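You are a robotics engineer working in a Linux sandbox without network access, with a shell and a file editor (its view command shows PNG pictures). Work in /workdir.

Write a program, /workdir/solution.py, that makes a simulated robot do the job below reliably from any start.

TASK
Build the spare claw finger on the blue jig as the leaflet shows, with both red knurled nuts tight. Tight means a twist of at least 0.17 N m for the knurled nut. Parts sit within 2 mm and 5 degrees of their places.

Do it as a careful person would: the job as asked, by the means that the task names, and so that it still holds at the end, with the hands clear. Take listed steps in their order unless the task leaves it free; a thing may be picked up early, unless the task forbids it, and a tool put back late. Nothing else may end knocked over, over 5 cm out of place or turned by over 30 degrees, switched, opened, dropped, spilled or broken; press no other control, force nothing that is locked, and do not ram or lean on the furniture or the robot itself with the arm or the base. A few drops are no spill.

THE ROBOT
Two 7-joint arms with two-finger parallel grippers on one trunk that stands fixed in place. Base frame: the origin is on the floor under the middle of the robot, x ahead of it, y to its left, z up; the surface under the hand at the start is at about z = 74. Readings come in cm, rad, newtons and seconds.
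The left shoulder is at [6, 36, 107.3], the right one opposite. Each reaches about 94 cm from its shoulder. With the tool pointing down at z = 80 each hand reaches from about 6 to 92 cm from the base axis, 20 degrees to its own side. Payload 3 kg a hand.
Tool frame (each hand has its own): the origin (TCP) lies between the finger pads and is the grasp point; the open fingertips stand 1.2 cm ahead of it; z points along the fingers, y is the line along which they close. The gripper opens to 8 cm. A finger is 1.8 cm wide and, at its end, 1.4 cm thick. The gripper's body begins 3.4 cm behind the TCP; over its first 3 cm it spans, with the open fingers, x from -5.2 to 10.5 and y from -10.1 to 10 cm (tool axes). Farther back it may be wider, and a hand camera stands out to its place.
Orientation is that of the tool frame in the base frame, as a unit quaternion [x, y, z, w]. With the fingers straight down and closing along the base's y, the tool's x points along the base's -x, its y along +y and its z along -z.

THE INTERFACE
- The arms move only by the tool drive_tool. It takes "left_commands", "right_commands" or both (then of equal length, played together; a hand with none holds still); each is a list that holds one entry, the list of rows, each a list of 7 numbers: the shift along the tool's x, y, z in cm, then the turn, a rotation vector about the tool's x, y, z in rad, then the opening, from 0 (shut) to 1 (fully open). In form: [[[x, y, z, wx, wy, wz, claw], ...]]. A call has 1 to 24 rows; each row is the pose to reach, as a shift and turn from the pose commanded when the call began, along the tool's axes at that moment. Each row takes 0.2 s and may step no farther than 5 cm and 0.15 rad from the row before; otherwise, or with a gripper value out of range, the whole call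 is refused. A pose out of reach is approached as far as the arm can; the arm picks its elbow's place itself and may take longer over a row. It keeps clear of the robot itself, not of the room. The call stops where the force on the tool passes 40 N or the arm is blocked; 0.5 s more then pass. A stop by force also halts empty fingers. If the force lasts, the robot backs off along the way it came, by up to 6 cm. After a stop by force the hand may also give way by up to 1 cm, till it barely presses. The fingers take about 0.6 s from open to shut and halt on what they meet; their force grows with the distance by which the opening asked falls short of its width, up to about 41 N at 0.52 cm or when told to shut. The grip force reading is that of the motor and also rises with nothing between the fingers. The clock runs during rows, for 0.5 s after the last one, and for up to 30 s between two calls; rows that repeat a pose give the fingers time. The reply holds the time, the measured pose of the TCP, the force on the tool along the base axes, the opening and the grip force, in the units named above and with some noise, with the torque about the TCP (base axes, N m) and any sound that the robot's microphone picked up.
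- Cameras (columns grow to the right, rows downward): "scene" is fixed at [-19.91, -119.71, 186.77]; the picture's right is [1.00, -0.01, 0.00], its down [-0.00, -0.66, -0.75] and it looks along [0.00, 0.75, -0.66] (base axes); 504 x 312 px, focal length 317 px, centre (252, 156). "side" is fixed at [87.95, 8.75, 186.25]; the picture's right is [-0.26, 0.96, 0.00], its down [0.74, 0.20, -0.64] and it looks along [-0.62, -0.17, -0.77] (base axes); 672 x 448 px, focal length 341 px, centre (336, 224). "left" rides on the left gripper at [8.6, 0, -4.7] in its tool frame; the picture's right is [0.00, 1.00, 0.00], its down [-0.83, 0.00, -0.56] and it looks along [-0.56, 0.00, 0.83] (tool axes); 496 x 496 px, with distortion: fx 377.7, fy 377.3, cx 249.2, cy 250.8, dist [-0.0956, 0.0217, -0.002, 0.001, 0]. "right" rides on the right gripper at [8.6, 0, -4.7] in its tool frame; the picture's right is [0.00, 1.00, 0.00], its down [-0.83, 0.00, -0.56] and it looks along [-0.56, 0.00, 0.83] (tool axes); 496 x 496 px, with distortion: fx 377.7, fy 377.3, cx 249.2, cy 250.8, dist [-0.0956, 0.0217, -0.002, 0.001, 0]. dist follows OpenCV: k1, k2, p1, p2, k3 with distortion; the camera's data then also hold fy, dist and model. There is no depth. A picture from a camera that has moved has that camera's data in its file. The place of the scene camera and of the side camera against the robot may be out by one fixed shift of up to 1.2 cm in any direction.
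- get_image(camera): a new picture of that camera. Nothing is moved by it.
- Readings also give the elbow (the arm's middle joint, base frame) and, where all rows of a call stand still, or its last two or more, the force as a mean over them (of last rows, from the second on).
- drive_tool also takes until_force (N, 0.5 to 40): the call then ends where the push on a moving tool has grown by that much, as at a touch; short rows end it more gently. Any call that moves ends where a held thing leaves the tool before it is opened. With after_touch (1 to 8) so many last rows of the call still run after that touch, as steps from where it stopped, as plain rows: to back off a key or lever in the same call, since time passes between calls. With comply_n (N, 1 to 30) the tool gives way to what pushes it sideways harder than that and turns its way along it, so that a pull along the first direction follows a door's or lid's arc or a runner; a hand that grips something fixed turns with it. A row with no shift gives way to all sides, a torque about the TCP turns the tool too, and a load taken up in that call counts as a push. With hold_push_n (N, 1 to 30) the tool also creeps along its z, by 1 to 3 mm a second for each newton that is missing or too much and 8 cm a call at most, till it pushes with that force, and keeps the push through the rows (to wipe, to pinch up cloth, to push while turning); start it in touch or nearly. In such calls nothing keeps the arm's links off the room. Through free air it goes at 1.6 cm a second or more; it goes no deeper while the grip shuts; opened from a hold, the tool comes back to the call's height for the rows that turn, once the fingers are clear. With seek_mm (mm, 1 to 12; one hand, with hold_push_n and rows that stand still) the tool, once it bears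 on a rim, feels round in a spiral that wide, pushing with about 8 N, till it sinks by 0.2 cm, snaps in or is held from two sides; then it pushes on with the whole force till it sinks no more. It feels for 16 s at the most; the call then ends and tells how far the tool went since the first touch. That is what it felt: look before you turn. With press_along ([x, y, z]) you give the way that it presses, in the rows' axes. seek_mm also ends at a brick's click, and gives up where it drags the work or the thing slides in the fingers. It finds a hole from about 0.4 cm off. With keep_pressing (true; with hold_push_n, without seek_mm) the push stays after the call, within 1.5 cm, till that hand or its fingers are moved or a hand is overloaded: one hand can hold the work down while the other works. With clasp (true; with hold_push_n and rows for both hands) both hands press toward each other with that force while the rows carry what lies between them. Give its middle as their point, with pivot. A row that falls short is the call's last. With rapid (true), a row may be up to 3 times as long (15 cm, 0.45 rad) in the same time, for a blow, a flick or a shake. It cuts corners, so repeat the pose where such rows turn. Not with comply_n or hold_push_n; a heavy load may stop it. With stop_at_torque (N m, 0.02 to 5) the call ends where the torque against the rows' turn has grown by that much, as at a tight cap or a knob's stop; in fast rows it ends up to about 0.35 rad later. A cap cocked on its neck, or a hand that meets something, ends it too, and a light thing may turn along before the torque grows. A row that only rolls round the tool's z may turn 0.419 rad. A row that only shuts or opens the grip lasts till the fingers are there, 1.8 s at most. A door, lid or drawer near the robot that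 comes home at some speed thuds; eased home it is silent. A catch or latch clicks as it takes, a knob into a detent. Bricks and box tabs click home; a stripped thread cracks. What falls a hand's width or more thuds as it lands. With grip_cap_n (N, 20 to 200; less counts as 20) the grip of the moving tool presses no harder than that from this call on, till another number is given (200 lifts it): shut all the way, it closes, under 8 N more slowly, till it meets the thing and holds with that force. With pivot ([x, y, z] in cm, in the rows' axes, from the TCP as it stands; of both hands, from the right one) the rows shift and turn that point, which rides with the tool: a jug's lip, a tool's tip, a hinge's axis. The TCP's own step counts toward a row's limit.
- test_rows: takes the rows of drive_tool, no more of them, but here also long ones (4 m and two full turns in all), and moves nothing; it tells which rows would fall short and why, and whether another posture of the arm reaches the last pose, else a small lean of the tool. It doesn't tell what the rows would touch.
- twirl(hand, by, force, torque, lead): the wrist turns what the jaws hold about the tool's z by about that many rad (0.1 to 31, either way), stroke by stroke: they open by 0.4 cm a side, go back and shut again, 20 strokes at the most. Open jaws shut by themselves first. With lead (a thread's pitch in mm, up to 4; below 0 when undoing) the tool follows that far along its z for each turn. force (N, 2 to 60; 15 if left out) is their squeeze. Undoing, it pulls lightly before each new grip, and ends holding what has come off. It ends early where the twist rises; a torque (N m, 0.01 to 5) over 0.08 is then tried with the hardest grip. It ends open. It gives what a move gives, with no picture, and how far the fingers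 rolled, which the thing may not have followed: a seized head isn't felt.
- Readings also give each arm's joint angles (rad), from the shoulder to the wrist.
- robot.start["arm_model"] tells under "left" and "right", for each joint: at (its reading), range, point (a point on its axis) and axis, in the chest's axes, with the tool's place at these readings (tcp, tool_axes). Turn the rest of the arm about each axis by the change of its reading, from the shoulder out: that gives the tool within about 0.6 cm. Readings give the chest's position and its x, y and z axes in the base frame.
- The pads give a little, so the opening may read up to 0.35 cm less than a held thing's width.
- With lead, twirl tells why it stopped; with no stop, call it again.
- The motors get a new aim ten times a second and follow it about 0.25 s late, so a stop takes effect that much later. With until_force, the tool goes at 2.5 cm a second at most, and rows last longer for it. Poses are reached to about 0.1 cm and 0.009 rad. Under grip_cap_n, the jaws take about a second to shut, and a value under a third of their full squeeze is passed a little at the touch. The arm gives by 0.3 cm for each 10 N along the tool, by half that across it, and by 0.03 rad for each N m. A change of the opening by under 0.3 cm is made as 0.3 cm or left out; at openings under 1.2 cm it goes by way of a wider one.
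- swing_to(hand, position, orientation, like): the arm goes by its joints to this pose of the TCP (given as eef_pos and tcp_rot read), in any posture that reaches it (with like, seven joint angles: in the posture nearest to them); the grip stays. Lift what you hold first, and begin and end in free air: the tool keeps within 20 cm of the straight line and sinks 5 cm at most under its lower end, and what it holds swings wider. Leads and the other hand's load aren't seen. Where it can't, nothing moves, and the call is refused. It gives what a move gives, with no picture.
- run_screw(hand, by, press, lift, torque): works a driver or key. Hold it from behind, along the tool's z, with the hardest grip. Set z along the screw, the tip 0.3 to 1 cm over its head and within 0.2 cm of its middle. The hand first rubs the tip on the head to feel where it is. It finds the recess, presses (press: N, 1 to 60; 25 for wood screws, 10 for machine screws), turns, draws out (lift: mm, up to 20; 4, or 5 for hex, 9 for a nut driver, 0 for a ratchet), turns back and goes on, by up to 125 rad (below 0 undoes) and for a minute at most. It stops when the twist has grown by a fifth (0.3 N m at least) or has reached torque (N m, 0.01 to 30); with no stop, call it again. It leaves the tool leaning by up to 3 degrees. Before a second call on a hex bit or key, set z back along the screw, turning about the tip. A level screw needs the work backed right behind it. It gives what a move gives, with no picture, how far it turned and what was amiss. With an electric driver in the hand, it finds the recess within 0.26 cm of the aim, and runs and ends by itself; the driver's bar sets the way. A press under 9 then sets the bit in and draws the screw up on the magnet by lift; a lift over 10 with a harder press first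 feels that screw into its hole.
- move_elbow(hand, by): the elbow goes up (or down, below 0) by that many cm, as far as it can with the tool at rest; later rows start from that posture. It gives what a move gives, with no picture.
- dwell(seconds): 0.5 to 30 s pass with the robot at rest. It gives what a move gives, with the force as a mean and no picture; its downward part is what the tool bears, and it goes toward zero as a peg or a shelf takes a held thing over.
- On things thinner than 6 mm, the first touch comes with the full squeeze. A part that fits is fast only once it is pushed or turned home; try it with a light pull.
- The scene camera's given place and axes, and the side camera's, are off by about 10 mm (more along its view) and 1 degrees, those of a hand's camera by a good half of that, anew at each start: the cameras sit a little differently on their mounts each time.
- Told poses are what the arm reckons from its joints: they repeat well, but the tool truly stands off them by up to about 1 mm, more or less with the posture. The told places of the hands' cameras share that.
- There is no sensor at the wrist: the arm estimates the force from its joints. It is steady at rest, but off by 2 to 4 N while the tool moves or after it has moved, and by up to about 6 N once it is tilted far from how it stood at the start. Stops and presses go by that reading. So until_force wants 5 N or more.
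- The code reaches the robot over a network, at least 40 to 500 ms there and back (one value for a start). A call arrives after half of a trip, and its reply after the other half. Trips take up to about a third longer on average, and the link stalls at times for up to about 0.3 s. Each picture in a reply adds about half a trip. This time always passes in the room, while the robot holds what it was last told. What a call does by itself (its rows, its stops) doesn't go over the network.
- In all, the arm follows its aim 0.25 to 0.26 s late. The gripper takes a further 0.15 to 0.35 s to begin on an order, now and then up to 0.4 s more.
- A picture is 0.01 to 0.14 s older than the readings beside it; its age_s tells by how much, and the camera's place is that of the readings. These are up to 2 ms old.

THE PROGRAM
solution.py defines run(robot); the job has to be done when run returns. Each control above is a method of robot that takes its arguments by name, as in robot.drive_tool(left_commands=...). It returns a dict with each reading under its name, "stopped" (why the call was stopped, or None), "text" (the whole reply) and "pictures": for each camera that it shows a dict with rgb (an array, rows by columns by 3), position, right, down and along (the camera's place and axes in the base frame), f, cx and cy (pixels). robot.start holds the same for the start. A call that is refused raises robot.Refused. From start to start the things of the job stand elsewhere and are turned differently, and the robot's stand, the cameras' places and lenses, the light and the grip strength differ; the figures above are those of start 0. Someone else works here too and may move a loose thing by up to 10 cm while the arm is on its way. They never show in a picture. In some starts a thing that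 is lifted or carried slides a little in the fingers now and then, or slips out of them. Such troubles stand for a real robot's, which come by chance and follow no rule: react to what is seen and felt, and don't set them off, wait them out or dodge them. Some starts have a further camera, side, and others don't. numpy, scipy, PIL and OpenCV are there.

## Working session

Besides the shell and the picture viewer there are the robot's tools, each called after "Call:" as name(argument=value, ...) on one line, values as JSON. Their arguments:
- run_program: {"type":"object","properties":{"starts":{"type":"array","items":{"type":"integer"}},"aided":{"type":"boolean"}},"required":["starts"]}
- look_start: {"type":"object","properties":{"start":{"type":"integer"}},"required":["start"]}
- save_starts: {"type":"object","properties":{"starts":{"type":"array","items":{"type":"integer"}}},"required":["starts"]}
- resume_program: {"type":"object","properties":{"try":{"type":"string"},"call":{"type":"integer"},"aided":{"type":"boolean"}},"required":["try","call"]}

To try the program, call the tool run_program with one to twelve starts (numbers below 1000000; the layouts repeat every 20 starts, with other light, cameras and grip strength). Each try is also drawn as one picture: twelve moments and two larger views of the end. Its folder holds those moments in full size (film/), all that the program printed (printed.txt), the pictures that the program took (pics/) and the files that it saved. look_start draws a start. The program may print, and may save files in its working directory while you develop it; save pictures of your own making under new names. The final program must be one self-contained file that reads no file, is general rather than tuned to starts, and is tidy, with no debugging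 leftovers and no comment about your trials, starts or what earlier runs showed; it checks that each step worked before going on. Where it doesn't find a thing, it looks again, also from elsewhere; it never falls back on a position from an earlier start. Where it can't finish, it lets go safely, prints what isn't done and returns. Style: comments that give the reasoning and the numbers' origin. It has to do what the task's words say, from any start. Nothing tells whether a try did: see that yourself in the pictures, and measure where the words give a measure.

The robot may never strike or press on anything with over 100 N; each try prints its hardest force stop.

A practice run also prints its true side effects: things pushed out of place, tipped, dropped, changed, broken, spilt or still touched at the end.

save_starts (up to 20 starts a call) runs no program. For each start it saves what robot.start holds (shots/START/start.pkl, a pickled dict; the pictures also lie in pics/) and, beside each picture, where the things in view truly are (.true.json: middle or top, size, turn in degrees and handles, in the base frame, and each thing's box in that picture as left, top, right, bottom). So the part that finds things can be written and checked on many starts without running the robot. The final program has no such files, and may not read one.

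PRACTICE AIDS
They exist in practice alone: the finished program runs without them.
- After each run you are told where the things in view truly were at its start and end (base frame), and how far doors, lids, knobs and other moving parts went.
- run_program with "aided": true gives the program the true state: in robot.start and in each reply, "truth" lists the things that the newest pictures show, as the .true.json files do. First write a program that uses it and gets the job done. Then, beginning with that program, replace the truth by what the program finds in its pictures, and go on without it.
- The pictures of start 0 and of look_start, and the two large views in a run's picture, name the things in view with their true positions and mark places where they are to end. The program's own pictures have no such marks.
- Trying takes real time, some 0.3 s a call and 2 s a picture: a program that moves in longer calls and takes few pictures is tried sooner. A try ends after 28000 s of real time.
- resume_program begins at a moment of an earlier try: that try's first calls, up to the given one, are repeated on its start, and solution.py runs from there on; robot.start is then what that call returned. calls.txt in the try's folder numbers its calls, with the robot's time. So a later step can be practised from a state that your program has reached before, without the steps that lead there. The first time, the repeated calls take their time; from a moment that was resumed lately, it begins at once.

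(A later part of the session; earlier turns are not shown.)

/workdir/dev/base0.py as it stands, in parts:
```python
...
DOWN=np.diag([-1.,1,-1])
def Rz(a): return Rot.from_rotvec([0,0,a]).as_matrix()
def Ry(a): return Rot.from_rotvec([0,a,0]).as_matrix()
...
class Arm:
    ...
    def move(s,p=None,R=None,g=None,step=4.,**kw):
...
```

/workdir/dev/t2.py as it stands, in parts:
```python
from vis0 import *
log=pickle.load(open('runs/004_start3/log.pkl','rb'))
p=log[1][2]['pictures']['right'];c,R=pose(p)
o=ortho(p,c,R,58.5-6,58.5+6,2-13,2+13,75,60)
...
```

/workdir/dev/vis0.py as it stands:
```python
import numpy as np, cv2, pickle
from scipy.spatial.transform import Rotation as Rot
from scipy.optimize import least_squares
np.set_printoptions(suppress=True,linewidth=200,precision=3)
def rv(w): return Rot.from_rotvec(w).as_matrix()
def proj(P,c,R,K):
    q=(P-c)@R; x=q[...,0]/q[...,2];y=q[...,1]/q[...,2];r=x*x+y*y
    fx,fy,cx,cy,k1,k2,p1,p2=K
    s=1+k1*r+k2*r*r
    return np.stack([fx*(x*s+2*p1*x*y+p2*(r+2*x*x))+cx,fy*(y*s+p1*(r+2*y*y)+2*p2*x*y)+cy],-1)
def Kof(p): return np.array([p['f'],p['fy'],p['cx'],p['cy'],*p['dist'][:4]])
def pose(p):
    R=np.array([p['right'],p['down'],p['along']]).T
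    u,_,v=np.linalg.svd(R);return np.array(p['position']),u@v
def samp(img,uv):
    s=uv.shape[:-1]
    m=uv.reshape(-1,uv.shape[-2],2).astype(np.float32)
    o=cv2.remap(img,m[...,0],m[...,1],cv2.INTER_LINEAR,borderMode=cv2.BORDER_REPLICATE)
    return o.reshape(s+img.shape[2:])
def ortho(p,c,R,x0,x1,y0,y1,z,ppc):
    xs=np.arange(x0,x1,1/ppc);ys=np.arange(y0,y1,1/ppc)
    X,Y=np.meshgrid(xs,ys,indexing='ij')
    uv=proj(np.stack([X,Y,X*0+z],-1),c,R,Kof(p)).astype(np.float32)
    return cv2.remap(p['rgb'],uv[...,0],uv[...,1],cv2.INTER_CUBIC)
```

View /tmp/a.png

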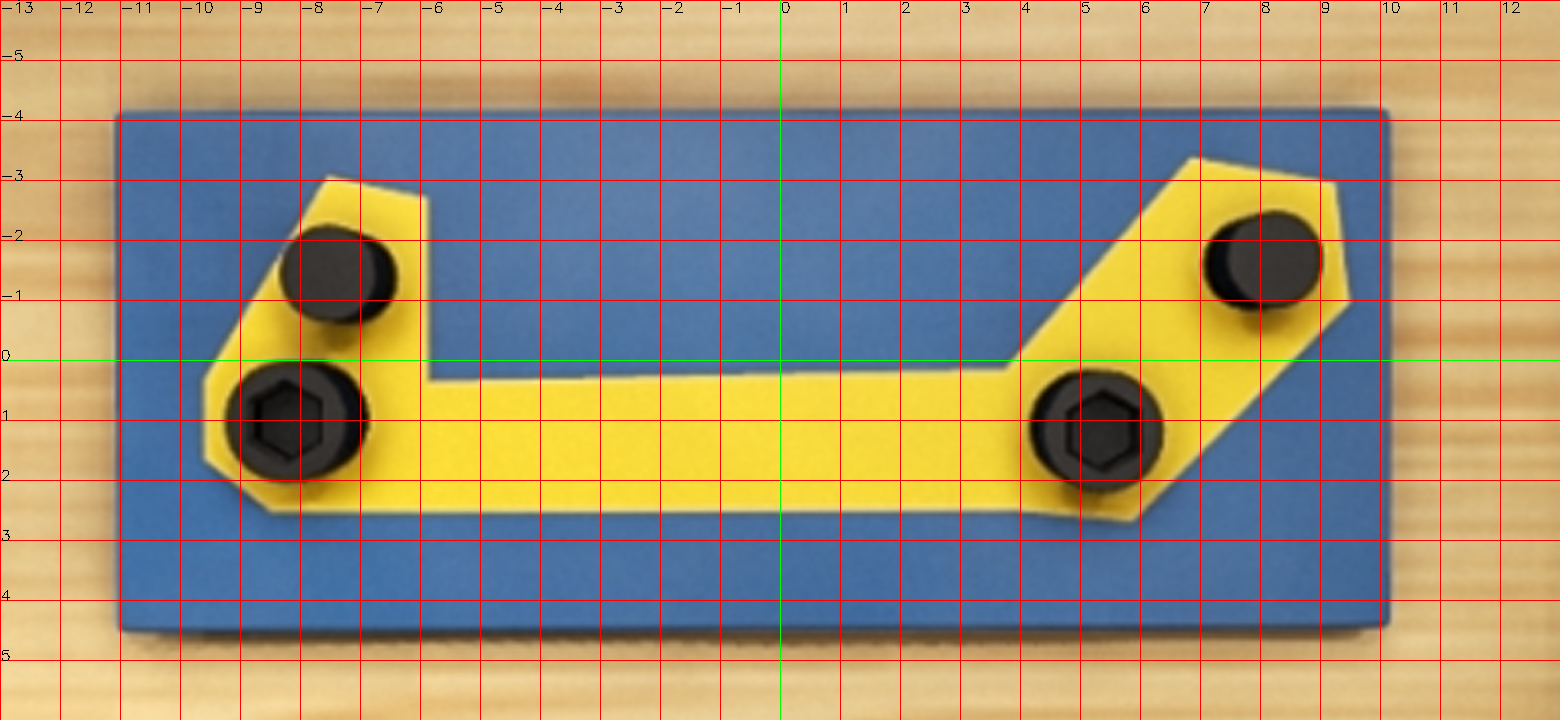

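```bash
cd /workdir; cat >> dev/vis0.py <<'E'
def edges(F,uv,n,k):
    t=np.arange(-k-1.5,k+1.51,0.5)
    pr=samp(F,uv[:,None]+n[:,None]*t[None,:,None])
    g=pr[:,:-2]-pr[:,2:];tt=t[1:-1]
    i=np.argmax(g[:,2:-2],1)+2
    w=np.clip(g-0.25*g[np.arange(len(g)),i][:,None],0,None)*(np.abs(tt[None]-tt[i][:,None])<=2)
    return (w*tt).sum(1)/(w.sum(1)+1e-9),g[np.arange(len(g)),i]
def circle_sil(ctr,r,z0,z1,c,n=24):
    # silhouette points and outward normals of an upright cylinder seen from c (from above)
    a=np.linspace(0,2*np.pi,n,endpoint=False);N=np.stack([np.cos(a),np.sin(a),a*0],1)
    facing=(N[:,:2]@(c[:2]-ctr))>r
    return N,facing
E
cat > dev/t3.py <<'E'
from vis0 import *
log=pickle.load(open('runs/004_start3/log.pkl','rb'))
P=[l[2]['pictures']['right'] for l in log]
poly=(np.array([(-3.07,-7.55),(-2.72,-5.87),(0.35,-5.85),(0.15,3.75),(-3.38,6.85),(-2.97,9.25),(-1.0,9.5),(2.67,5.85),(2.5,3.9),(2.53,-8.48),(1.67,-9.6),(0.33,-9.6)])-[.12,-.45])*1.035
posts=np.array([[.9,-7.5,1.05],[1.0,5.75,1.05],[-1.5,-6.9,.82],[-1.7,8.5,.82]])
J=np.array([58.5,2,74])
K0=Kof(P[0])
def unpack(x):
    return x[:24].reshape(12,2),x[24:36].reshape(4,3),x[36:39],K0+np.r_[x[39],x[39],x[40:42],x[42],0,0,0],x[43:].reshape(-1,6)
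rect=np.array([[-4.5,-11],[-4.5,11],[4.5,11],[4.5,-11]])
def model(poly,posts,cj,sel=None):
    pts=[];nr=[];ty=[]
    for pl,t,st in ((poly,0,None),(rect,1,None)):
      for i in range(len(pl)):
        a,b=pl[i],pl[(i+1)%len(pl)];L=np.linalg.norm(b-a)
        n=NS[t][i];s=np.linspace(.2/L,1-.2/L,n)[:,None];d=(b-a)/L
        pts.append(np.c_[a+s*(b-a),np.full(n,1.0)]);nr.append(np.tile([-d[1],d[0],0],(n,1)));ty+=[t]*n
    a=np.linspace(0,2*np.pi,32,endpoint=False);N=np.stack([np.cos(a),np.sin(a),a*0],1)
    for x,y,r in posts:
        for z,t in ((1.0,2),(2.4,3)):
            pts.append(N*r+[x,y,z]);nr.append(N);ty+=[t]*32
    return np.vstack(pts),np.vstack(nr),np.array(ty)
NS=[[max(3,int(np.linalg.norm(pl[i]-pl[(i+1)%len(pl)])*3)) for i in range(len(pl))] for pl in (poly,rect)]
x=np.r_[poly.ravel(),posts.ravel(),np.zeros(7),np.zeros(6*len(P))]
def campose(i,d):
    c,R=pose(P[i]);c=c+R@np.array([0.45,-0.0,-0.75])
    return c+R@d[:3]-J,R@rv(d[3:]*.1)
feats=[]
for p in P:
    im=p['rgb'].astype(np.float32)
    feats.append([(im[...,0]+im[...,1])/2-im[...,2], im[...,2]-im[...,0],-im.max(2),-im.max(2)])
def hidden(pts,c,posts):
    h=np.zeros(len(pts),bool)
    for x_,y_,r in posts:
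        for z in np.linspace(1,2.4,8):
            s=(z-pts[:,2])/(c[2]-pts[:,2]);q=pts+s[:,None]*(c-pts)
            dd=np.hypot(q[:,0]-x_,q[:,1]-y_)
            own=np.abs(np.hypot(pts[:,0]-x_,pts[:,1]-y_)-r)<1e-6
            h|=(dd<r+.15)&~own
    return h
for it,k in enumerate([12,8,4,3,2,2]):
    poly,posts,bias,K,D=unpack(x);obs=[]
    pts,nr,ty=model(poly,posts,None)
    for i in range(len(P)):
        c,R=campose(i,D[i]);uv=proj(pts,c,R,K)
        tg=np.cross([0,0,1.],nr);t2=proj(pts+tg*.01,c,R,K)-uv;n=np.c_[t2[:,1],-t2[:,0]];n/=np.linalg.norm(n,axis=1)[:,None]
        n*=np.sign(((proj(pts+nr*.01,c,R,K)-uv)*n).sum(1))[:,None]
        fac=((c-pts)*nr).sum(1)
        ok=~hidden(pts,c,posts)&(uv.min(1)>6)&(uv.max(1)<489)&~((uv[:,1]>365)&(np.abs(uv[:,0]-248)>115))
        ok&=np.where(ty==1,fac<-.5,True)&np.where(ty==2,fac>1,True)&np.where(ty==3,fac<-1,True)
        if it<2: ok&=ty<2
        off=np.zeros(len(pts));g=off.copy()
        for t in range(4):
            m=ty==t;off[m],g[m]=edges(feats[i][t],uv[m],n[m],k)
        ok&=g>12
        obs.append((ok,uv+n*off[:,None],n))
    def res(x):
        poly,posts,bias,K,D=unpack(x);pts,nr,ty=model(poly,posts,None);o=[]
        for i,(ok,e,n) in enumerate(obs):
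            c,R=campose(i,D[i]);o.append(((proj(pts[ok],c,R,K)-e[ok])*n[ok]).sum(1)+np.r_[bias,bias[2]][ty[ok]])
        pr=(x-x0)[:43]*(1 if it>=2 else 1e3)
        return np.r_[np.concatenate(o),pr*.01]
    x0=x.copy()
    r=least_squares(res,x,loss='soft_l1',f_scale=.3,max_nfev=8);x=r.x
    print(it,len(r.fun),np.median(abs(r.fun)),r.fun.std())
poly,posts,bias,K,D=unpack(x)
print(poly,posts,bias,K-K0,D,sep='\n')
pickle.dump([campose(i,D[i]) for i in range(len(P))],open('/tmp/cp.pkl','wb'))
E
time python3 dev/t3.py
```

```text
0 4217 0.30872520476676196 0.6027509713854725
1 4221 0.25266378122090044 0.4071070219388842
2 5956 0.2538312707069142 0.40159946859233747
3 5995 0.1481272325438021 0.273512197381828
4 5979 0.1372052098342297 0.22593415637076006
5 5982 0.09135179436183474 0.15632028059837788
[[-3.314 -7.292]
 [-2.942 -5.607]
 [ 0.211 -5.609]
 [ 0.031  4.304]
 [-3.609  7.525]
 [-3.16   9.977]
 [-1.12  10.215]
 [ 2.611  6.478]
 [ 2.399  4.437]
 [ 2.402 -8.278]
 [ 1.504 -9.411]
 [ 0.154 -9.414]]
[[ 0.802 -7.592  1.014]
 [ 1.002  5.696  1.014]
 [-1.597 -6.892  0.816]
 [-1.799  8.494  0.814]]
[ 0.261 -0.715 -0.634]
[-3.859 -3.859 -0.615 -2.705 -0.009  0.     0.     0.   ]
[[-0.145 -0.453  0.337 -0.033  0.035  0.025]
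 [-0.147 -0.363  0.309 -0.008  0.042  0.027]
 [-0.134 -0.407  0.29  -0.02   0.043  0.027]
 [-0.168 -0.413  0.252 -0.031  0.05   0.009]
 [-0.094 -0.402  0.305 -0.015  0.032  0.038]
 [-0.09  -0.432  0.284 -0.031  0.015  0.01 ]
 [-0.075 -0.269  0.269  0.037  0.027  0.009]
 [-0.098 -0.374  0.276 -0.006  0.035  0.029]
 [-0.075 -0.463  0.332 -0.038  0.01  -0.004]
 [-0.199 -0.407  0.292 -0.036  0.054  0.035]
 [-0.146 -0.27   0.304  0.018  0.045  0.031]
 [-0.205 -0.385  0.302 -0.024  0.068  0.027]
 [-0.179 -0.369  0.333 -0.033  0.054  0.022]
 [-0.235 -0.338  0.253 -0.002  0.066  0.048]
 [-0.037 -0.222  0.206  0.067 -0.01   0.026]
 [-0.03  -0.314  0.208  0.017 -0.008  0.022]]
real	0m16.022s
user	0m21.055s
sys	0m0.297s
```

```bash
cd /workdir; python3 - <<'E'
import cv2,numpy as np
def g(im): return (255*(im/255.)**0.6).astype(np.uint8)
a=cv2.imread('runs/004_start3/pics/007_right.png')[360:496,0:136]
b=cv2.imread('runs/003_start3/pics/026_right.png')[360:496,180:316]
c=cv2.imread('runs/003_start3/pics/030_right.png')[360:496,180:316]
d=cv2.imread('runs/003_start3/pics/020_left.png')[215:283,160:228]
e=cv2.imread('runs/003_start3/pics/018_left.png')[215:283,230:298]
f=cv2.imread('runs/003_start3/pics/025_left.png')[215:283,230:298]
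r=lambda im:cv2.resize(g(im),(544,544),interpolation=cv2.INTER_CUBIC)
cv2.imwrite('/tmp/a.png',np.vstack([np.hstack([r(a),r(b),r(c)]),np.hstack([r(d),r(e),r(f)])]))
E
sed -i 's/im=p\[.rgb.\].astype(np.float32)/im=((p["rgb"]\/255.)**2.2*255).astype(np.float32)/; s/g>12/g>5/; s/\[12,8,4,3,2,2\]/[12,8,4,3,2,2,2,2]/; s/max_nfev=8/max_nfev=25,x_scale="jac"/' dev/t3.py; time python3 dev/t3.py | tail -38
```

```text
4 5963 0.09340963533737612 0.23837463770208256
5 5971 0.09267157730258399 0.23836405152005274
6 5971 0.09394729435071564 0.23725268632620294
7 5972 0.09317404685399994 0.2384145237093655
[[-3.336 -7.311]
 [-2.96  -5.589]
 [ 0.191 -5.59 ]
 [ 0.015  4.315]
 [-3.621  7.535]
 [-3.163 10.006]
 [-1.098 10.244]
 [ 2.658  6.497]
 [ 2.438  4.447]
 [ 2.447 -8.295]
 [ 1.532 -9.443]
 [ 0.16  -9.447]]
[[ 0.813 -7.6    1.021]
 [ 1.012  5.711  1.022]
 [-1.589 -6.9    0.824]
 [-1.783  8.508  0.821]]
[-0.224 -0.572 -0.379]
[ 0.89   0.89  -1.493 -1.793  0.007  0.     0.     0.   ]
[[-0.118 -0.164 -0.069  0.043  0.004  0.023]
 [-0.091 -0.474 -0.107 -0.081  0.001  0.027]
 [-0.122 -0.485 -0.128 -0.081  0.017  0.027]
 [-0.072 -0.229 -0.123  0.022 -0.007  0.038]
 [-0.122 -0.248 -0.059  0.024  0.019  0.019]
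 [-0.183 -0.257 -0.104  0.013  0.031  0.027]
 [-0.242 -0.274 -0.105  0.007  0.062  0.051]
 [-0.301 -0.302 -0.118 -0.003  0.089  0.03 ]
 [-0.157 -0.3   -0.064 -0.004  0.019  0.024]
 [-0.079 -0.29  -0.081 -0.013 -0.016  0.024]
 [ 0.028 -0.335 -0.042 -0.029 -0.039 -0.006]
 [-0.013 -0.432 -0.083 -0.063 -0.028  0.028]
 [-0.158 -0.533 -0.045 -0.117  0.021  0.012]
 [-0.094 -0.26  -0.101  0.004 -0.012  0.017]
 [-0.252 -0.338 -0.189 -0.035  0.084  0.019]
 [-0.086 -0.313 -0.151 -0.017  0.005  0.02 ]]
real	0m37.612s
user	0m52.609s
sys	0m0.279s
```

View /tmp/a.png

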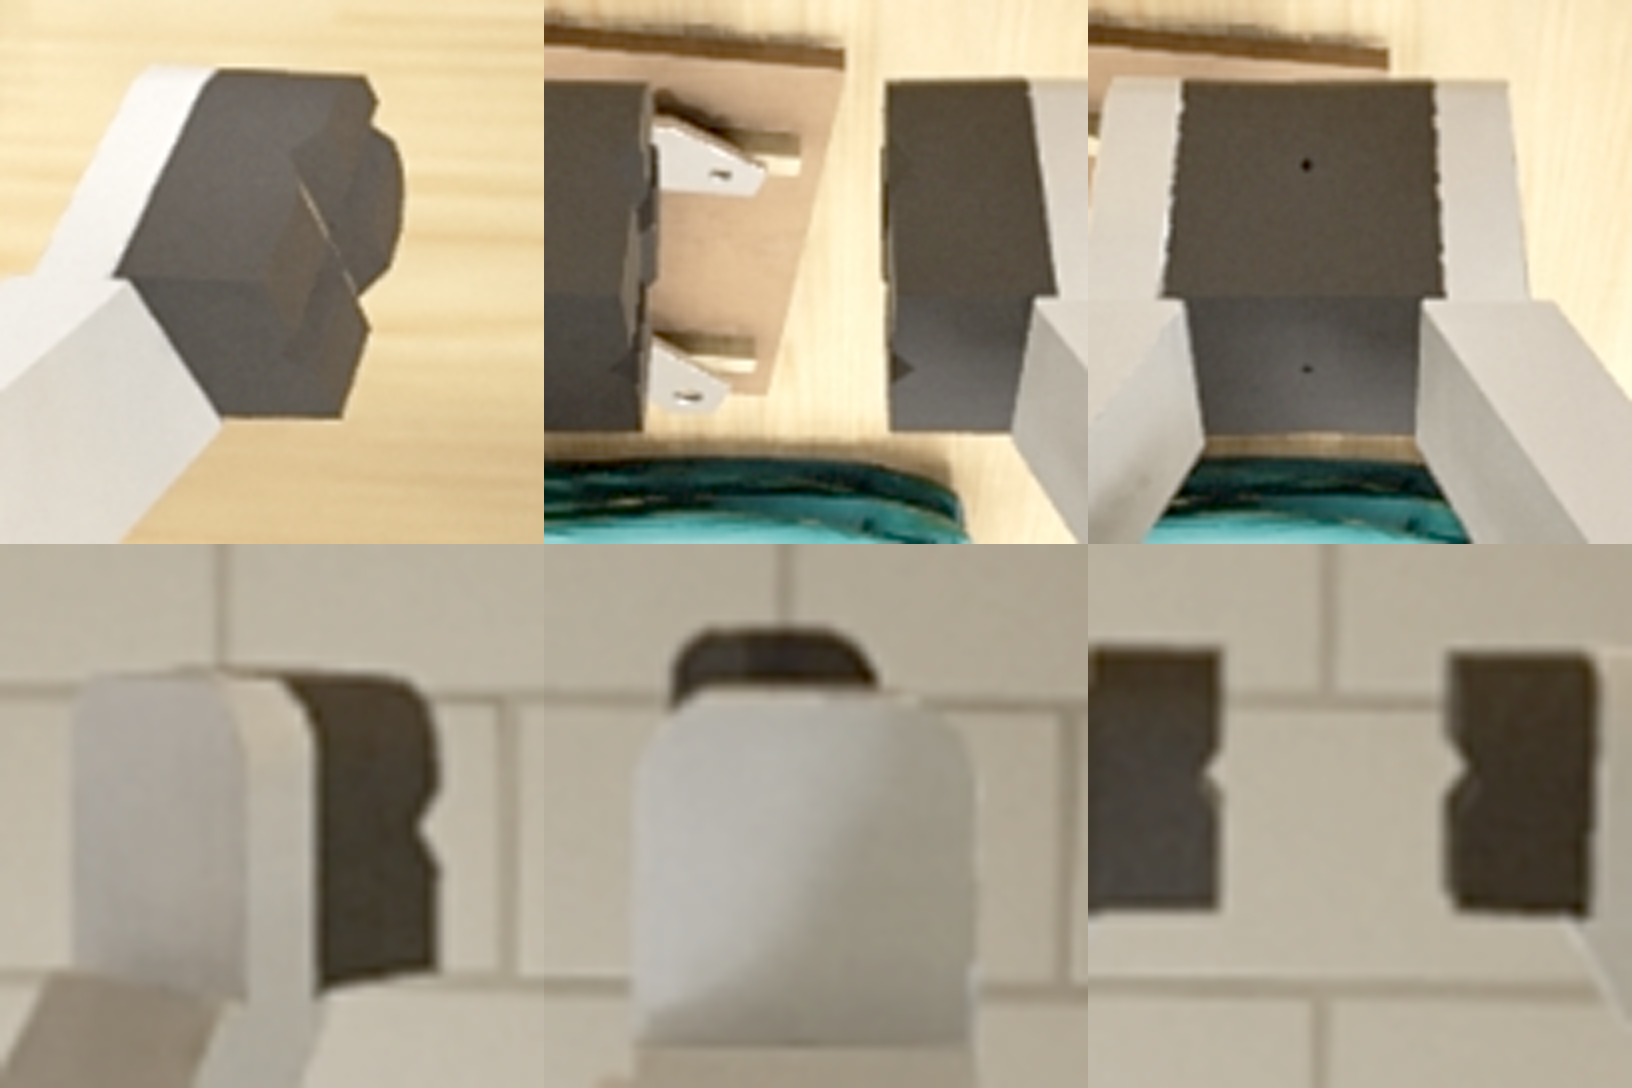

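```bash
cd /workdir; cat dev/base0.py | sed 's/^        print(s.side.*$//' > solution.py; cat >> solution.py <<'E'
def run(robot):
    log=[]
    R=Arm(robot,'right')
    R.move([55,-20,90],Rz(.5)@DOWN)
    rng=np.random.default_rng(0)
    p0=R.p.copy();R0=R.R.copy()
    def rec(tag):
        a=R.last;log.append((tag,R.p-p0,np.array(a['right_eef_pos'])-p0,Rot.from_matrix(R.R@R0.T).as_rotvec(),Rot.from_matrix(Rot.from_quat(a['right_tcp_rot']).as_matrix()@R0.T).as_rotvec(),a['right_joint angles']))
    rec('0')
    for i in range(14): R.move(R.p+[.025,0,0],hold=0);rec('x')
    for i in range(8): R.move(R.p+[0,0,.025],hold=0);rec('z')
    for i in range(10): R.move(R=Rz(.003)@R.R,hold=0);rec('rz')
    for i in range(10): R.move(R=Ry(.003)@R.R,hold=0);rec('ry')
    for i in range(10): R.move(p0+rng.normal(size=3)*.5,hold=0);rec('rnd')
    for i in range(6): R.move(p0+rng.normal(size=3)*.5,hold=4);rec('rndh')
    R.move(g=0,hold=5);print(R.last['right_width'],R.last['right_finger_force'])
    for g in (.1,.12,.2,.22,.3,.34,.5): R.move(g=g,hold=0);print(g,R.last['right_width'],R.last['right_finger_force'],R.last['t'])
    np.set_printoptions(suppress=True,precision=3,linewidth=200)
    for l in log: print(*l[:5])
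E
```

```text
(no output)
```

Call:
run_program(starts=[3])

```text
start 3: the program ran to its end; ended at 75 s after 67 calls; force stops 0; side effects: none; picture: runs/005_start3/film.png
truly, at the start (base frame, cm): hex bolt middle [67.0, -16.9, 74.4], turned -91.0 degrees; finger plate middle [54.8, 29.8, 76.3], turned -98.0 degrees; black spacer middle [44.4, -31.3, 75.0], turned -66.0 degrees; hex bolt middle [67.1, -25.8, 74.4], turned 165.0 degrees; finger plate middle [63.2, 28.7, 76.3], turned -98.0 degrees; black spacer middle [47.8, -33.0, 75.0], turned -77.0 degrees; pivot bushing middle [46.7, -14.4, 76.5], turned 7.0 degrees; grip roller middle [58.6, -23.7, 76.4], turned -13.0 degrees; knurled nut middle [47.0, -26.7, 75.8], turned 142.0 degrees; knurled nut middle [50.8, -18.6, 75.8], turned -143.0 degrees; plate board middle [59.1, 28.8, 75.0], turned -98.0 degrees; finger jig middle [58.5, 2.0, 75.2], turned -90.0 degrees; bolt board middle [55.5, -22.5, 75.1], turned -90.0 degrees; claw finger leaflet middle [91.1, 1.2, 87.3], turned -80.0 degrees; team t-shirt middle [83.5, 40.8, 76.6], its own corners (two of the hem, then the upper outer ends) [[89.0, 43.1, 74.6], [86.4, 38.5, 74.2], [82.6, 44.2, 74.1], [83.6, 26.2, 74.7]], the middle of its top edge [79.5, 37.0, 74.2], 20% lying open
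truly, at the end (base frame, cm): hex bolt middle [67.0, -16.9, 74.4], turned -91.0 degrees; finger plate middle [54.8, 29.8, 76.3], turned -98.0 degrees; hex bolt middle [67.1, -25.8, 74.4], turned 165.0 degrees; finger plate middle [63.2, 28.7, 76.3], turned -98.0 degrees; pivot bushing middle [46.7, -14.4, 76.5], turned 7.0 degrees; grip roller middle [58.6, -23.7, 76.4], turned -13.0 degrees; knurled nut middle [47.0, -26.7, 75.8], turned 142.0 degrees; knurled nut middle [50.8, -18.6, 75.8], turned -143.0 degrees; bolt board middle [55.5, -22.5, 75.1], turned -90.0 degrees; finger jig middle [58.5, 2.0, 75.2], turned -90.0 degrees; plate board middle [59.1, 28.8, 75.0], turned -98.0 degrees; towel middle [86.2, -31.3, 76.4], its own corners [[91.4, -32.1, 74.1], [94.2, -24.0, 76.4], [90.7, -24.7, 76.6], [75.8, -37.6, 74.1]], 22% lying open; claw finger leaflet middle [91.1, 1.2, 87.3], turned -80.0 degrees; team t-shirt middle [83.5, 40.8, 76.6], its own corners (two of the hem, then the upper outer ends) [[89.0, 43.1, 74.6], [86.4, 38.5, 74.2], [82.6, 44.2, 74.1], [83.6, 26.2, 74.7]], the middle of its top edge [79.5, 37.0, 74.2], 20% lying open
 [0.35 0.   0.2 ] [0.28 0.01 0.19] [0.    0.    0.018] [ 0.004 -0.001  0.018]
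rz [0.35 0.   0.2 ] [0.28 0.02 0.19] [0.    0.    0.021] [ 0.004 -0.001  0.018]
rz [0.35 0.   0.2 ] [0.28 0.02 0.19] [0.    0.    0.024] [ 0.004 -0.001  0.018]
rz [0.35 0.   0.2 ] [0.29 0.01 0.19] [0.    0.    0.027] [ 0.004 -0.001  0.028]
rz [0.35 0.   0.2 ] [0.29 0.02 0.19] [0.   0.   0.03] [ 0.004 -0.001  0.028]
ry [0.35 0.   0.2 ] [0.28 0.02 0.19] [0.    0.003 0.03 ] [ 0.004 -0.001  0.028]
ry [0.35 0.   0.2 ] [0.29 0.01 0.18] [0.    0.006 0.03 ] [0.004 0.009 0.028]
ry [0.35 0.   0.2 ] [0.3  0.02 0.19] [0.    0.009 0.03 ] [0.004 0.007 0.028]
ry [0.35 0.   0.2 ] [0.3  0.02 0.19] [0.    0.012 0.03 ] [0.004 0.007 0.028]
ry [0.35 0.   0.2 ] [0.3  0.02 0.18] [0.    0.015 0.03 ] [0.004 0.016 0.026]
ry [0.35 0.   0.2 ] [0.31 0.02 0.19] [0.    0.018 0.03 ] [0.004 0.016 0.026]
ry [0.35 0.   0.2 ] [0.31 0.02 0.19] [0.    0.021 0.03 ] [0.004 0.016 0.026]
ry [0.35 0.   0.2 ] [0.29 0.01 0.17] [0.    0.024 0.03 ] [0.004 0.026 0.026]
ry [0.35 0.   0.2 ] [0.31 0.02 0.19] [0.    0.027 0.03 ] [0.004 0.026 0.026]
ry [0.35 0.   0.2 ] [0.31 0.02 0.19] [0.   0.03 0.03] [0.004 0.026 0.026]
rnd [ 0.063 -0.066  0.32 ] [ 0.05 -0.1   0.39] [0.   0.03 0.03] [0.004 0.024 0.026]
rnd [ 0.052 -0.268  0.181] [ 0.05 -0.24  0.23] [0.   0.03 0.03] [0.004 0.026 0.026]
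rnd [ 0.652  0.474 -0.352] [ 0.61  0.5  -0.32] [0.   0.03 0.03] [0.004 0.026 0.026]
rnd [-0.633 -0.312  0.021] [-0.72 -0.31  0.01] [0.   0.03 0.03] [0.004 0.024 0.028]
rnd [-1.163 -0.109 -0.623] [-1.23 -0.14 -0.58] [0.   0.03 0.03] [0.004 0.026 0.026]
rnd [-0.366 -0.272 -0.158] [-0.42 -0.3  -0.12] [0.   0.03 0.03] [0.004 0.026 0.026]
rnd [ 0.206  0.521 -0.064] [0.14 0.51 0.01] [0.   0.03 0.03] [0.003 0.028 0.026]
rnd [ 0.683 -0.333  0.176] [ 0.59 -0.28  0.23] [0.   0.03 0.03] [0.003 0.028 0.028]
rnd [ 0.452  0.047 -0.372] [ 0.44  0.06 -0.28] [0.   0.03 0.03] [0.003 0.028 0.026]
rnd [-0.461 -0.229  0.11 ] [-0.48 -0.24  0.08] [0.   0.03 0.03] [0.003 0.028 0.026]
rndh [-0.505 -0.105 -0.08 ] [-0.51 -0.08 -0.04] [0.   0.03 0.03] [0.003 0.028 0.026]
rndh [0.27  0.107 0.178] [0.21 0.11 0.23] [0.   0.03 0.03] [0.003 0.028 0.026]
rndh [-0.327 -0.065  0.392] [-0.38 -0.03  0.47] [0.   0.03 0.03] [0.003 0.028 0.026]
rndh [ 0.747 -0.63   0.757] [ 0.74 -0.62  0.81] [0.   0.03 0.03] [0.003 0.028 0.026]
rndh [0.673 0.391 0.132] [0.64 0.35 0.21] [0.   0.03 0.03] [0.003 0.028 0.026]
rndh [-0.157  0.729  0.98 ] [-0.21  0.73  1.03] [0.   0.03 0.03] [0.003 0.028 0.026]
```

```bash
cd /workdir; cat runs/005_start3/printed.txt
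```

```text
0.0 27.8
0.1 0.81 0.0 67.9
0.12 0.81 0.1 68.9
0.2 1.59 0.0 70.1
0.22 1.59 0.0 71.1
0.3 2.41 0.0 72.5
0.34 2.7 0.1 73.9
0.5 4.0 0.0 75.3
0 [0. 0. 0.] [-0.02 -0.02 -0.03] [0. 0. 0.] [ 0.004 -0.001  0.001]
x [0.025 0.    0.   ] [-0.02  0.01  0.01] [0. 0. 0.] [ 0.004 -0.001  0.001]
x [0.05 0.   0.  ] [0.07 0.   0.01] [0. 0. 0.] [ 0.004 -0.001  0.001]
x [0.075 0.    0.   ] [0.06 0.   0.01] [0. 0. 0.] [ 0.004 -0.001  0.001]
x [0.1 0.  0. ] [0.06 0.   0.01] [0. 0. 0.] [ 0.004 -0.001  0.001]
x [0.125 0.    0.   ] [0.06 0.   0.01] [0. 0. 0.] [ 0.004 -0.001  0.001]
x [0.15 0.   0.  ] [0.17 0.04 0.01] [0. 0. 0.] [ 0.004 -0.001  0.001]
x [0.175 0.    0.   ] [0.17 0.03 0.01] [0. 0. 0.] [ 0.004 -0.001  0.001]
x [0.2 0.  0. ] [0.17 0.04 0.01] [0. 0. 0.] [ 0.004 -0.001  0.001]
x [0.225 0.    0.   ] [0.17 0.04 0.01] [0. 0. 0.] [ 0.004 -0.001  0.001]
x [0.25 0.   0.  ] [0.17 0.04 0.01] [0. 0. 0.] [ 0.004 -0.001  0.001]
x [0.275 0.    0.   ] [0.28 0.03 0.01] [0. 0. 0.] [ 0.004 -0.001  0.001]
x [0.3 0.  0. ] [0.27 0.03 0.01] [0. 0. 0.] [ 0.004 -0.001  0.001]
x [0.325 0.    0.   ] [0.27 0.03 0.01] [0. 0. 0.] [ 0.004 -0.001  0.001]
x [0.35 0.   0.  ] [0.27 0.03 0.01] [0. 0. 0.] [ 0.004 -0.001  0.001]
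z [0.35  0.    0.025] [0.27 0.03 0.01] [0. 0. 0.] [ 0.004 -0.001  0.001]
z [0.35 0.   0.05] [0.28 0.03 0.12] [0. 0. 0.] [ 0.004 -0.001  0.001]
z [0.35  0.    0.075] [0.28 0.03 0.11] [0. 0. 0.] [ 0.004 -0.001  0.001]
z [0.35 0.   0.1 ] [0.28 0.03 0.11] [0. 0. 0.] [ 0.004 -0.001  0.001]
z [0.35  0.    0.125] [0.28 0.03 0.11] [0. 0. 0.] [ 0.004 -0.001  0.001]
z [0.35 0.   0.15] [0.28 0.02 0.2 ] [0. 0. 0.] [ 0.004 -0.001  0.001]
z [0.35  0.    0.175] [0.28 0.02 0.18] [0. 0. 0.] [ 0.004 -0.001  0.001]
z [0.35 0.   0.2 ] [0.28 0.02 0.18] [0. 0. 0.] [ 0.004 -0.001  0.001]
rz [0.35 0.   0.2 ] [0.28 0.02 0.18] [0.    0.    0.003] [ 0.004 -0.001  0.001]
rz [0.35 0.   0.2 ] [0.28 0.02 0.18] [0.    0.    0.006] [ 0.004 -0.001  0.001]
rz [0.35 0.   0.2 ] [0.28 0.02 0.19] [0.    0.    0.009] [ 0.004 -0.001  0.011]
rz [0.35 0.   0.2 ] [0.28 0.02 0.19] [0.    0.    0.012] [0.004 0.001 0.009]
rz [0.35 0.   0.2 ] [0.28 0.02 0.19] [0.    0.    0.015] [ 0.004 -0.001  0.009]
rz [0.35 0.   0.2 ] [0.28 0.01 0.19] [0.    0.    0.018] [ 0.004 -0.001  0.018]
rz [0.35 0.   0.2 ] [0.28 0.02 0.19] [0.    0.    0.021] [ 0.004 -0.001  0.018]
rz [0.35 0.   0.2 ] [0.28 0.02 0.19] [0.    0.    0.024] [ 0.004 -0.001  0.018]
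rz [0.35 0.   0.2 ] [0.29 0.01 0.19] [0.    0.    0.027] [ 0.004 -0.001  0.028]
rz [0.35 0.   0.2 ] [0.29 0.02 0.19] [0.   0.   0.03] [ 0.004 -0.001  0.028]
ry [0.35 0.   0.2 ] [0.28 0.02 0.19] [0.    0.003 0.03 ] [ 0.004 -0.001  0.028]
ry [0.35 0.   0.2 ] [0.29 0.01 0.18] [0.    0.006 0.03 ] [0.004 0.009 0.028]
ry [0.35 0.   0.2 ] [0.3  0.02 0.19] [0.    0.009 0.03 ] [0.004 0.007 0.028]
ry [0.35 0.   0.2 ] [0.3  0.02 0.19] [0.    0.012 0.03 ] [0.004 0.007 0.028]
ry [0.35 0.   0.2 ] [0.3  0.02 0.18] [0.    0.015 0.03 ] [0.004 0.016 0.026]
ry [0.35 0.   0.2 ] [0.31 0.02 0.19] [0.    0.018 0.03 ] [0.004 0.016 0.026]
ry [0.35 0.   0.2 ] [0.31 0.02 0.19] [0.    0.021 0.03 ] [0.004 0.016 0.026]
ry [0.35 0.   0.2 ] [0.29 0.01 0.17] [0.    0.024 0.03 ] [0.004 0.026 0.026]
ry [0.35 0.   0.2 ] [0.31 0.02 0.19] [0.    0.027 0.03 ] [0.004 0.026 0.026]
ry [0.35 0.   0.2 ] [0.31 0.02 0.19] [0.   0.03 0.03] [0.004 0.026 0.026]
rnd [ 0.063 -0.066  0.32 ] [ 0.05 -0.1   0.39] [0.   0.03 0.03] [0.004 0.024 0.026]
rnd [ 0.052 -0.268  0.181] [ 0.05 -0.24  0.23] [0.   0.03 0.03] [0.004 0.026 0.026]
rnd [ 0.652  0.474 -0.352] [ 0.61  0.5  -0.32] [0.   0.03 0.03] [0.004 0.026 0.026]
rnd [-0.633 -0.312  0.021] [-0.72 -0.31  0.01] [0.   0.03 0.03] [0.004 0.024 0.028]
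rnd [-1.163 -0.109 -0.623] [-1.23 -0.14 -0.58] [0.   0.03 0.03] [0.004 0.026 0.026]
rnd [-0.366 -0.272 -0.158] [-0.42 -0.3  -0.12] [0.   0.03 0.03] [0.004 0.026 0.026]
rnd [ 0.206  0.521 -0.064] [0.14 0.51 0.01] [0.   0.03 0.03] [0.003 0.028 0.026]
rnd [ 0.683 -0.333  0.176] [ 0.59 -0.28  0.23] [0.   0.03 0.03] [0.003 0.028 0.028]
rnd [ 0.452  0.047 -0.372] [ 0.44  0.06 -0.28] [0.   0.03 0.03] [0.003 0.028 0.026]
rnd [-0.461 -0.229  0.11 ] [-0.48 -0.24  0.08] [0.   0.03 0.03] [0.003 0.028 0.026]
rndh [-0.505 -0.105 -0.08 ] [-0.51 -0.08 -0.04] [0.   0.03 0.03] [0.003 0.028 0.026]
rndh [0.27  0.107 0.178] [0.21 0.11 0.23] [0.   0.03 0.03] [0.003 0.028 0.026]
rndh [-0.327 -0.065  0.392] [-0.38 -0.03  0.47] [0.   0.03 0.03] [0.003 0.028 0.026]
rndh [ 0.747 -0.63   0.757] [ 0.74 -0.62  0.81] [0.   0.03 0.03] [0.003 0.028 0.026]
rndh [0.673 0.391 0.132] [0.64 0.35 0.21] [0.   0.03 0.03] [0.003 0.028 0.026]
rndh [-0.157  0.729  0.98 ] [-0.21  0.73  1.03] [0.   0.03 0.03] [0.003 0.028 0.026]
```

```bash
cd /workdir; cat > dev/base1.py <<'E'
import numpy as np, cv2, pickle, time
from scipy.spatial.transform import Rotation as Rot
np.set_printoptions(suppress=True,precision=3,linewidth=200)
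DOWN=np.diag([-1.,1,-1])
def Rz(a): return Rot.from_rotvec([0,0,a]).as_matrix()
def Ry(a): return Rot.from_rotvec([0,a,0]).as_matrix()
def Rx(a): return Rot.from_rotvec([a,0,0]).as_matrix()
LOG=[]
class Arm:
    def __init__(s,robot,side):
        s.r=robot;s.side=side;s.read(robot.start);s.g=s.w/8
    def read(s,r):
        s.last=r;h=s.side
        s.p=np.array(r[h+'_eef_pos'],float);s.R=Rot.from_quat(r[h+'_tcp_rot']).as_matrix();s.w=r[h+'_width']
        s.F=np.array(r[h+'_contact_force'])
    def show(s,tag):
        r=s.last;h=s.side
        print(f"{r['t']:6.1f} {h[0]} {tag} p={s.p} rot={Rot.from_matrix(s.R@DOWN).as_rotvec()} F={s.F} M={r[h+'_moment']} w={s.w} gf={r[h+'_finger_force']} {r['stopped'] or ''}",[l for l in r['text'].split('\n') if not l.startswith(('left_','right_','t:','chest')) and 'joints allow' not in l] or '')
    def move(s,p=None,R=None,g=None,step=4.,hold=0,tag=None,**kw):
        p=s.p if p is None else np.array(p,float);R=s.R if R is None else R
        if g is not None: s.g=g
        d=s.R.T@(p-s.p);w=Rot.from_matrix(s.R.T@R).as_rotvec()
        n=int(max(1,np.ceil(np.linalg.norm(d)/step),np.ceil(np.linalg.norm(w)/0.14)))
        rows=[[*map(float,d*(i+1)/n),*map(float,w*(i+1)/n),s.g] for i in range(n)]
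        rows+= [rows[-1]]*hold
        s.read(s.r.drive_tool(**{s.side+'_commands':[rows[:24]]},**kw))
        if tag: s.show(tag)
    def fine(s,p,R=None,tag=None):
        R=s.R if R is None else R
        for i in range(4):
            e=np.array(p)-s.p;w=Rot.from_matrix(R@s.R.T).as_rotvec()
            if abs(e).max()<.06 and abs(w).max()<.0055: break
            s.move(p,R)
        if tag:s.show(tag)
    def grip(s,g,tag=None,**kw):
        s.g=g;s.read(s.r.drive_tool(**{s.side+'_commands':[[[0,0,0,0,0,0,g]]]},**kw))
        if tag:s.show(tag)
    def look(s,*names):
        r=s.r.get_image(camera=s.side);LOG.append((s.side,s.last,r))
        for t in r.get('truth',[]):
            if any(n in t['name'] for n in names): print('     TRUE',t['name'],t['centre'],t['yaw'],t['tilt'])
        return r
CAMP=np.array([8.6,0,-4.7]); CAMR=np.array([[0,1,0],[-0.827,0,-0.562],[-0.562,0,0.827]]).T
def view(A,T,yaw,pitch,dist,*names):
    Rm=Rz(yaw)@Ry(pitch)@DOWN
    A.move(np.array(T)-Rm@CAMR[:,2]*dist-Rm@CAMP,Rm);return A.look(*names)
def save(): pickle.dump(LOG,open('log.pkl','wb'))
E
cat dev/base1.py > solution.py; cat >> solution.py <<'E'
def run(robot):
    L=Arm(robot,'left');R=Arm(robot,'right')
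    L.move([45,38,98])
    J=np.array([53.5,7,0])
    for (x,y,yaw),S,dy in (((57.1,-22.1,171),J+[1.0,5.7,0],0),((59.4,-14.6,-118),J+[.8,-7.6,0],0)):
        t=np.radians((yaw-30+30)%60-30)
        R.move([x,y,84],Rz(t)@DOWN,g=.25);R.fine([x,y,80.5],Rz(t)@DOWN);R.fine([x,y,78.6],Rz(t)@DOWN,'at');R.look('bolt')
        R.grip(0,'grip');R.look('bolt')
        R.move([x,y,85]);R.move(S+[0,0,85],DOWN);R.fine(S+[0,0,80.3],DOWN,'hover');R.look('bolt')
        R.move(R.p-[0,0,1.2],step=.1,until_force=6,tag='down');R.look('bolt')
        R.read(robot.dwell(seconds=.5));R.show('dwell')
        R.grip(.25,'open');R.move(R.p+[0,0,5]);R.look('bolt')
    view(R,J+[.8,-7.6,77],0,-.3,14,'bolt')
    view(R,J+[.8,-7.6,77],0,.6,16,'bolt')
    save()
E
```

```text
(no output)
```

Call:
run_program(starts=[16], aided=true)

```text
start 16: the program ran to its end; ended at 48 s after 50 calls; force stops 0; side effects: none; picture: runs/006_start16/film.png
truly, at the start (base frame, cm): hex bolt middle [59.4, -14.6, 77.1], turned -118.0 degrees; finger plate middle [43.0, 31.2, 76.3], turned -88.0 degrees; black spacer middle [61.3, -28.0, 75.0], turned -94.0 degrees; hex bolt middle [57.1, -22.1, 77.1], turned 171.0 degrees; finger plate middle [51.4, 31.4, 76.3], turned -88.0 degrees; black spacer middle [45.3, -28.6, 75.0], turned -1.0 degrees; pivot bushing middle [58.2, -5.7, 74.8], turned -180.0 degrees; grip roller middle [47.5, -12.1, 76.4], turned 159.0 degrees; knurled nut middle [43.0, -8.9, 75.8], turned -166.0 degrees; knurled nut middle [43.5, -16.9, 75.8], turned -19.0 degrees; plate board middle [47.3, 30.9, 75.0], turned -88.0 degrees; finger jig middle [53.5, 7.0, 75.2], turned -90.0 degrees; bolt board middle [50.5, -17.5, 75.1], turned -90.0 degrees;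 claw finger leaflet middle [78.1, 7.1, 87.3], turned -93.0 degrees; team t-shirt middle [78.5, 45.8, 76.6], its own corners (two of the hem, then the upper outer ends) [[84.0, 48.1, 74.6], [81.4, 43.4, 74.2], [77.6, 49.2, 74.1], [78.7, 31.2, 74.7]], the middle of its top edge [74.5, 42.0, 74.2], 20% lying open
truly, at the end (base frame, cm): hex bolt middle [54.3, -0.6, 78.0], turned -90.0 degrees; finger plate middle [43.0, 31.2, 76.3], turned -88.0 degrees; black spacer middle [61.3, -28.0, 75.0], turned -94.0 degrees; finger plate middle [51.4, 31.4, 76.3], turned -88.0 degrees; black spacer middle [45.3, -28.6, 75.0], turned -1.0 degrees; pivot bushing middle [58.2, -5.7, 74.8], turned -180.0 degrees; grip roller middle [47.5, -12.1, 76.4], turned 159.0 degrees; knurled nut middle [43.0, -8.9, 75.8], turned -166.0 degrees; knurled nut middle [43.5, -16.9, 75.8], turned -19.0 degrees; finger jig middle [53.5, 7.0, 75.2], turned -90.0 degrees; claw finger leaflet middle [78.1, 7.1, 87.3], turned -93.0 degrees; bolt board middle [50.5, -17.5, 75.1], turned -90.0 degrees; plate board middle [47.3, 30.9, 75.0], turned -88.0 degrees; folded team t-shirt middle [49.0, 62.7, 77.1], turned -89.0 degrees; folded team t-shirt middle [49.8, 63.2, 75.0], turned -91.0 degrees; towel middle [81.2, -26.3, 76.4], its own corners [[86.3, -27.2, 74.1], [89.1, -19.0, 76.4], [85.7, -19.7, 76.6], [70.8, -32.6, 74.1]], 22% lying open
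=0.49 gf=34.1 stopped in row 12 (right hand): the force on the tool changed by as much as was asked; the commanded pose now lies on the row's line, as far along as the tool got ["stopped in row 12 (right hand): the force on the tool changed by as much as was asked; the commanded pose now lies on the row's line, as far along as the tool got"]
     TRUE hex bolt [54.5, 12.7, 78.0] 149.0 0
     TRUE bolt board [50.5, -17.5, 75.1] -90.0 0
  24.2 r dwell p=[54.53 12.68 79.49] rot=[ 0.    -0.004 -0.002] F=[ 1.2 -2.   3. ] M=[-0.01, 0.05, 0.29] w=0.49 gf=34.0  
  25.4 r open p=[54.49 12.72 79.49] rot=[ 0.    -0.004 -0.002] F=[ 0.7 -1.5  2.2] M=[0.1, 0.1, 0.21] w=1.97 gf=0.1  
     TRUE hex bolt [54.5, 12.7, 78.0] 149.0 0
     TRUE bolt board [50.5, -17.5, 75.1] -90.0 0
  32.5 r at p=[ 59.44 -14.63  78.61] rot=[ 0.    -0.004 -0.489] F=[-0.2 -0.8  0.9] M=[-0.13, 0.09, 0.24] w=1.97 gf=0.0  
     TRUE hex bolt [59.4, -14.6, 77.1] -117.0 0
     TRUE bolt board [50.5, -17.5, 75.1] -90.0 0
  33.7 r grip p=[ 59.43 -14.64  78.59] rot=[ 0.    -0.004 -0.489] F=[-0.3 -0.8  0.8] M=[-0.12, 0.08, 0.25] w=0.46 gf=34.3  
     TRUE hex bolt [59.4, -14.6, 77.1] -117.0 0
     TRUE bolt board [50.5, -17.5, 75.1] -90.0 0
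  38.0 r hover p=[54.34 -0.65 80.27] rot=[ 0.002  0.    -0.004] F=[-1.1 -0.6  0.8] M=[-0.02, -0.2, 0.15] w=0.46 gf=34.4  
     TRUE hex bolt [54.3, -0.6, 78.8] -90.0 0
     TRUE bolt board [50.5, -17.5, 75.1] -90.0 0
  41.1 r down p=[54.3  -0.65 79.48] rot=[ 0.002  0.    -0.004] F=[ 0.1 -0.6  2.1] M=[-0.14, 0.05, 0.13] w=0.46 gf=33.9 stopped in row 12 (right hand): the force on the tool changed by as much as was asked; the commanded pose now lies on the row's line, as far along as the tool got ["stopped in row 12 (right hand): the force on the tool changed by as much as was asked; the commanded pose now lies on the row's line, as far along as the tool got"]
     TRUE hex bolt [54.3, -0.6, 78.0] -90.0 0
     TRUE bolt board [50.5, -17.5, 75.1] -90.0 0
  42.2 r dwell p=[54.3  -0.65 79.48] rot=[ 0.002  0.    -0.004] F=[-0.2 -0.6  1.9] M=[-0.14, 0.06, 0.13] w=0.46 gf=33.9  
  43.4 r open p=[54.3  -0.65 79.48] rot=[ 0.002  0.    -0.004] F=[ 0.  -0.6  1.7] M=[-0.13, 0.06, 0.13] w=1.97 gf=0.1  
     TRUE hex bolt [54.3, -0.6, 78.0] -90.0 0
     TRUE bolt board [50.5, -17.5, 75.1] -90.0 0
     TRUE hex bolt [54.3, -0.6, 78.0] -90.0 0
     TRUE bolt board [50.5, -17.5, 75.1] -90.0 0
     TRUE hex bolt [54.3, -0.6, 78.0] -90.0 0
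     TRUE bolt board [50.5, -17.5, 75.1] -90.0 0
```

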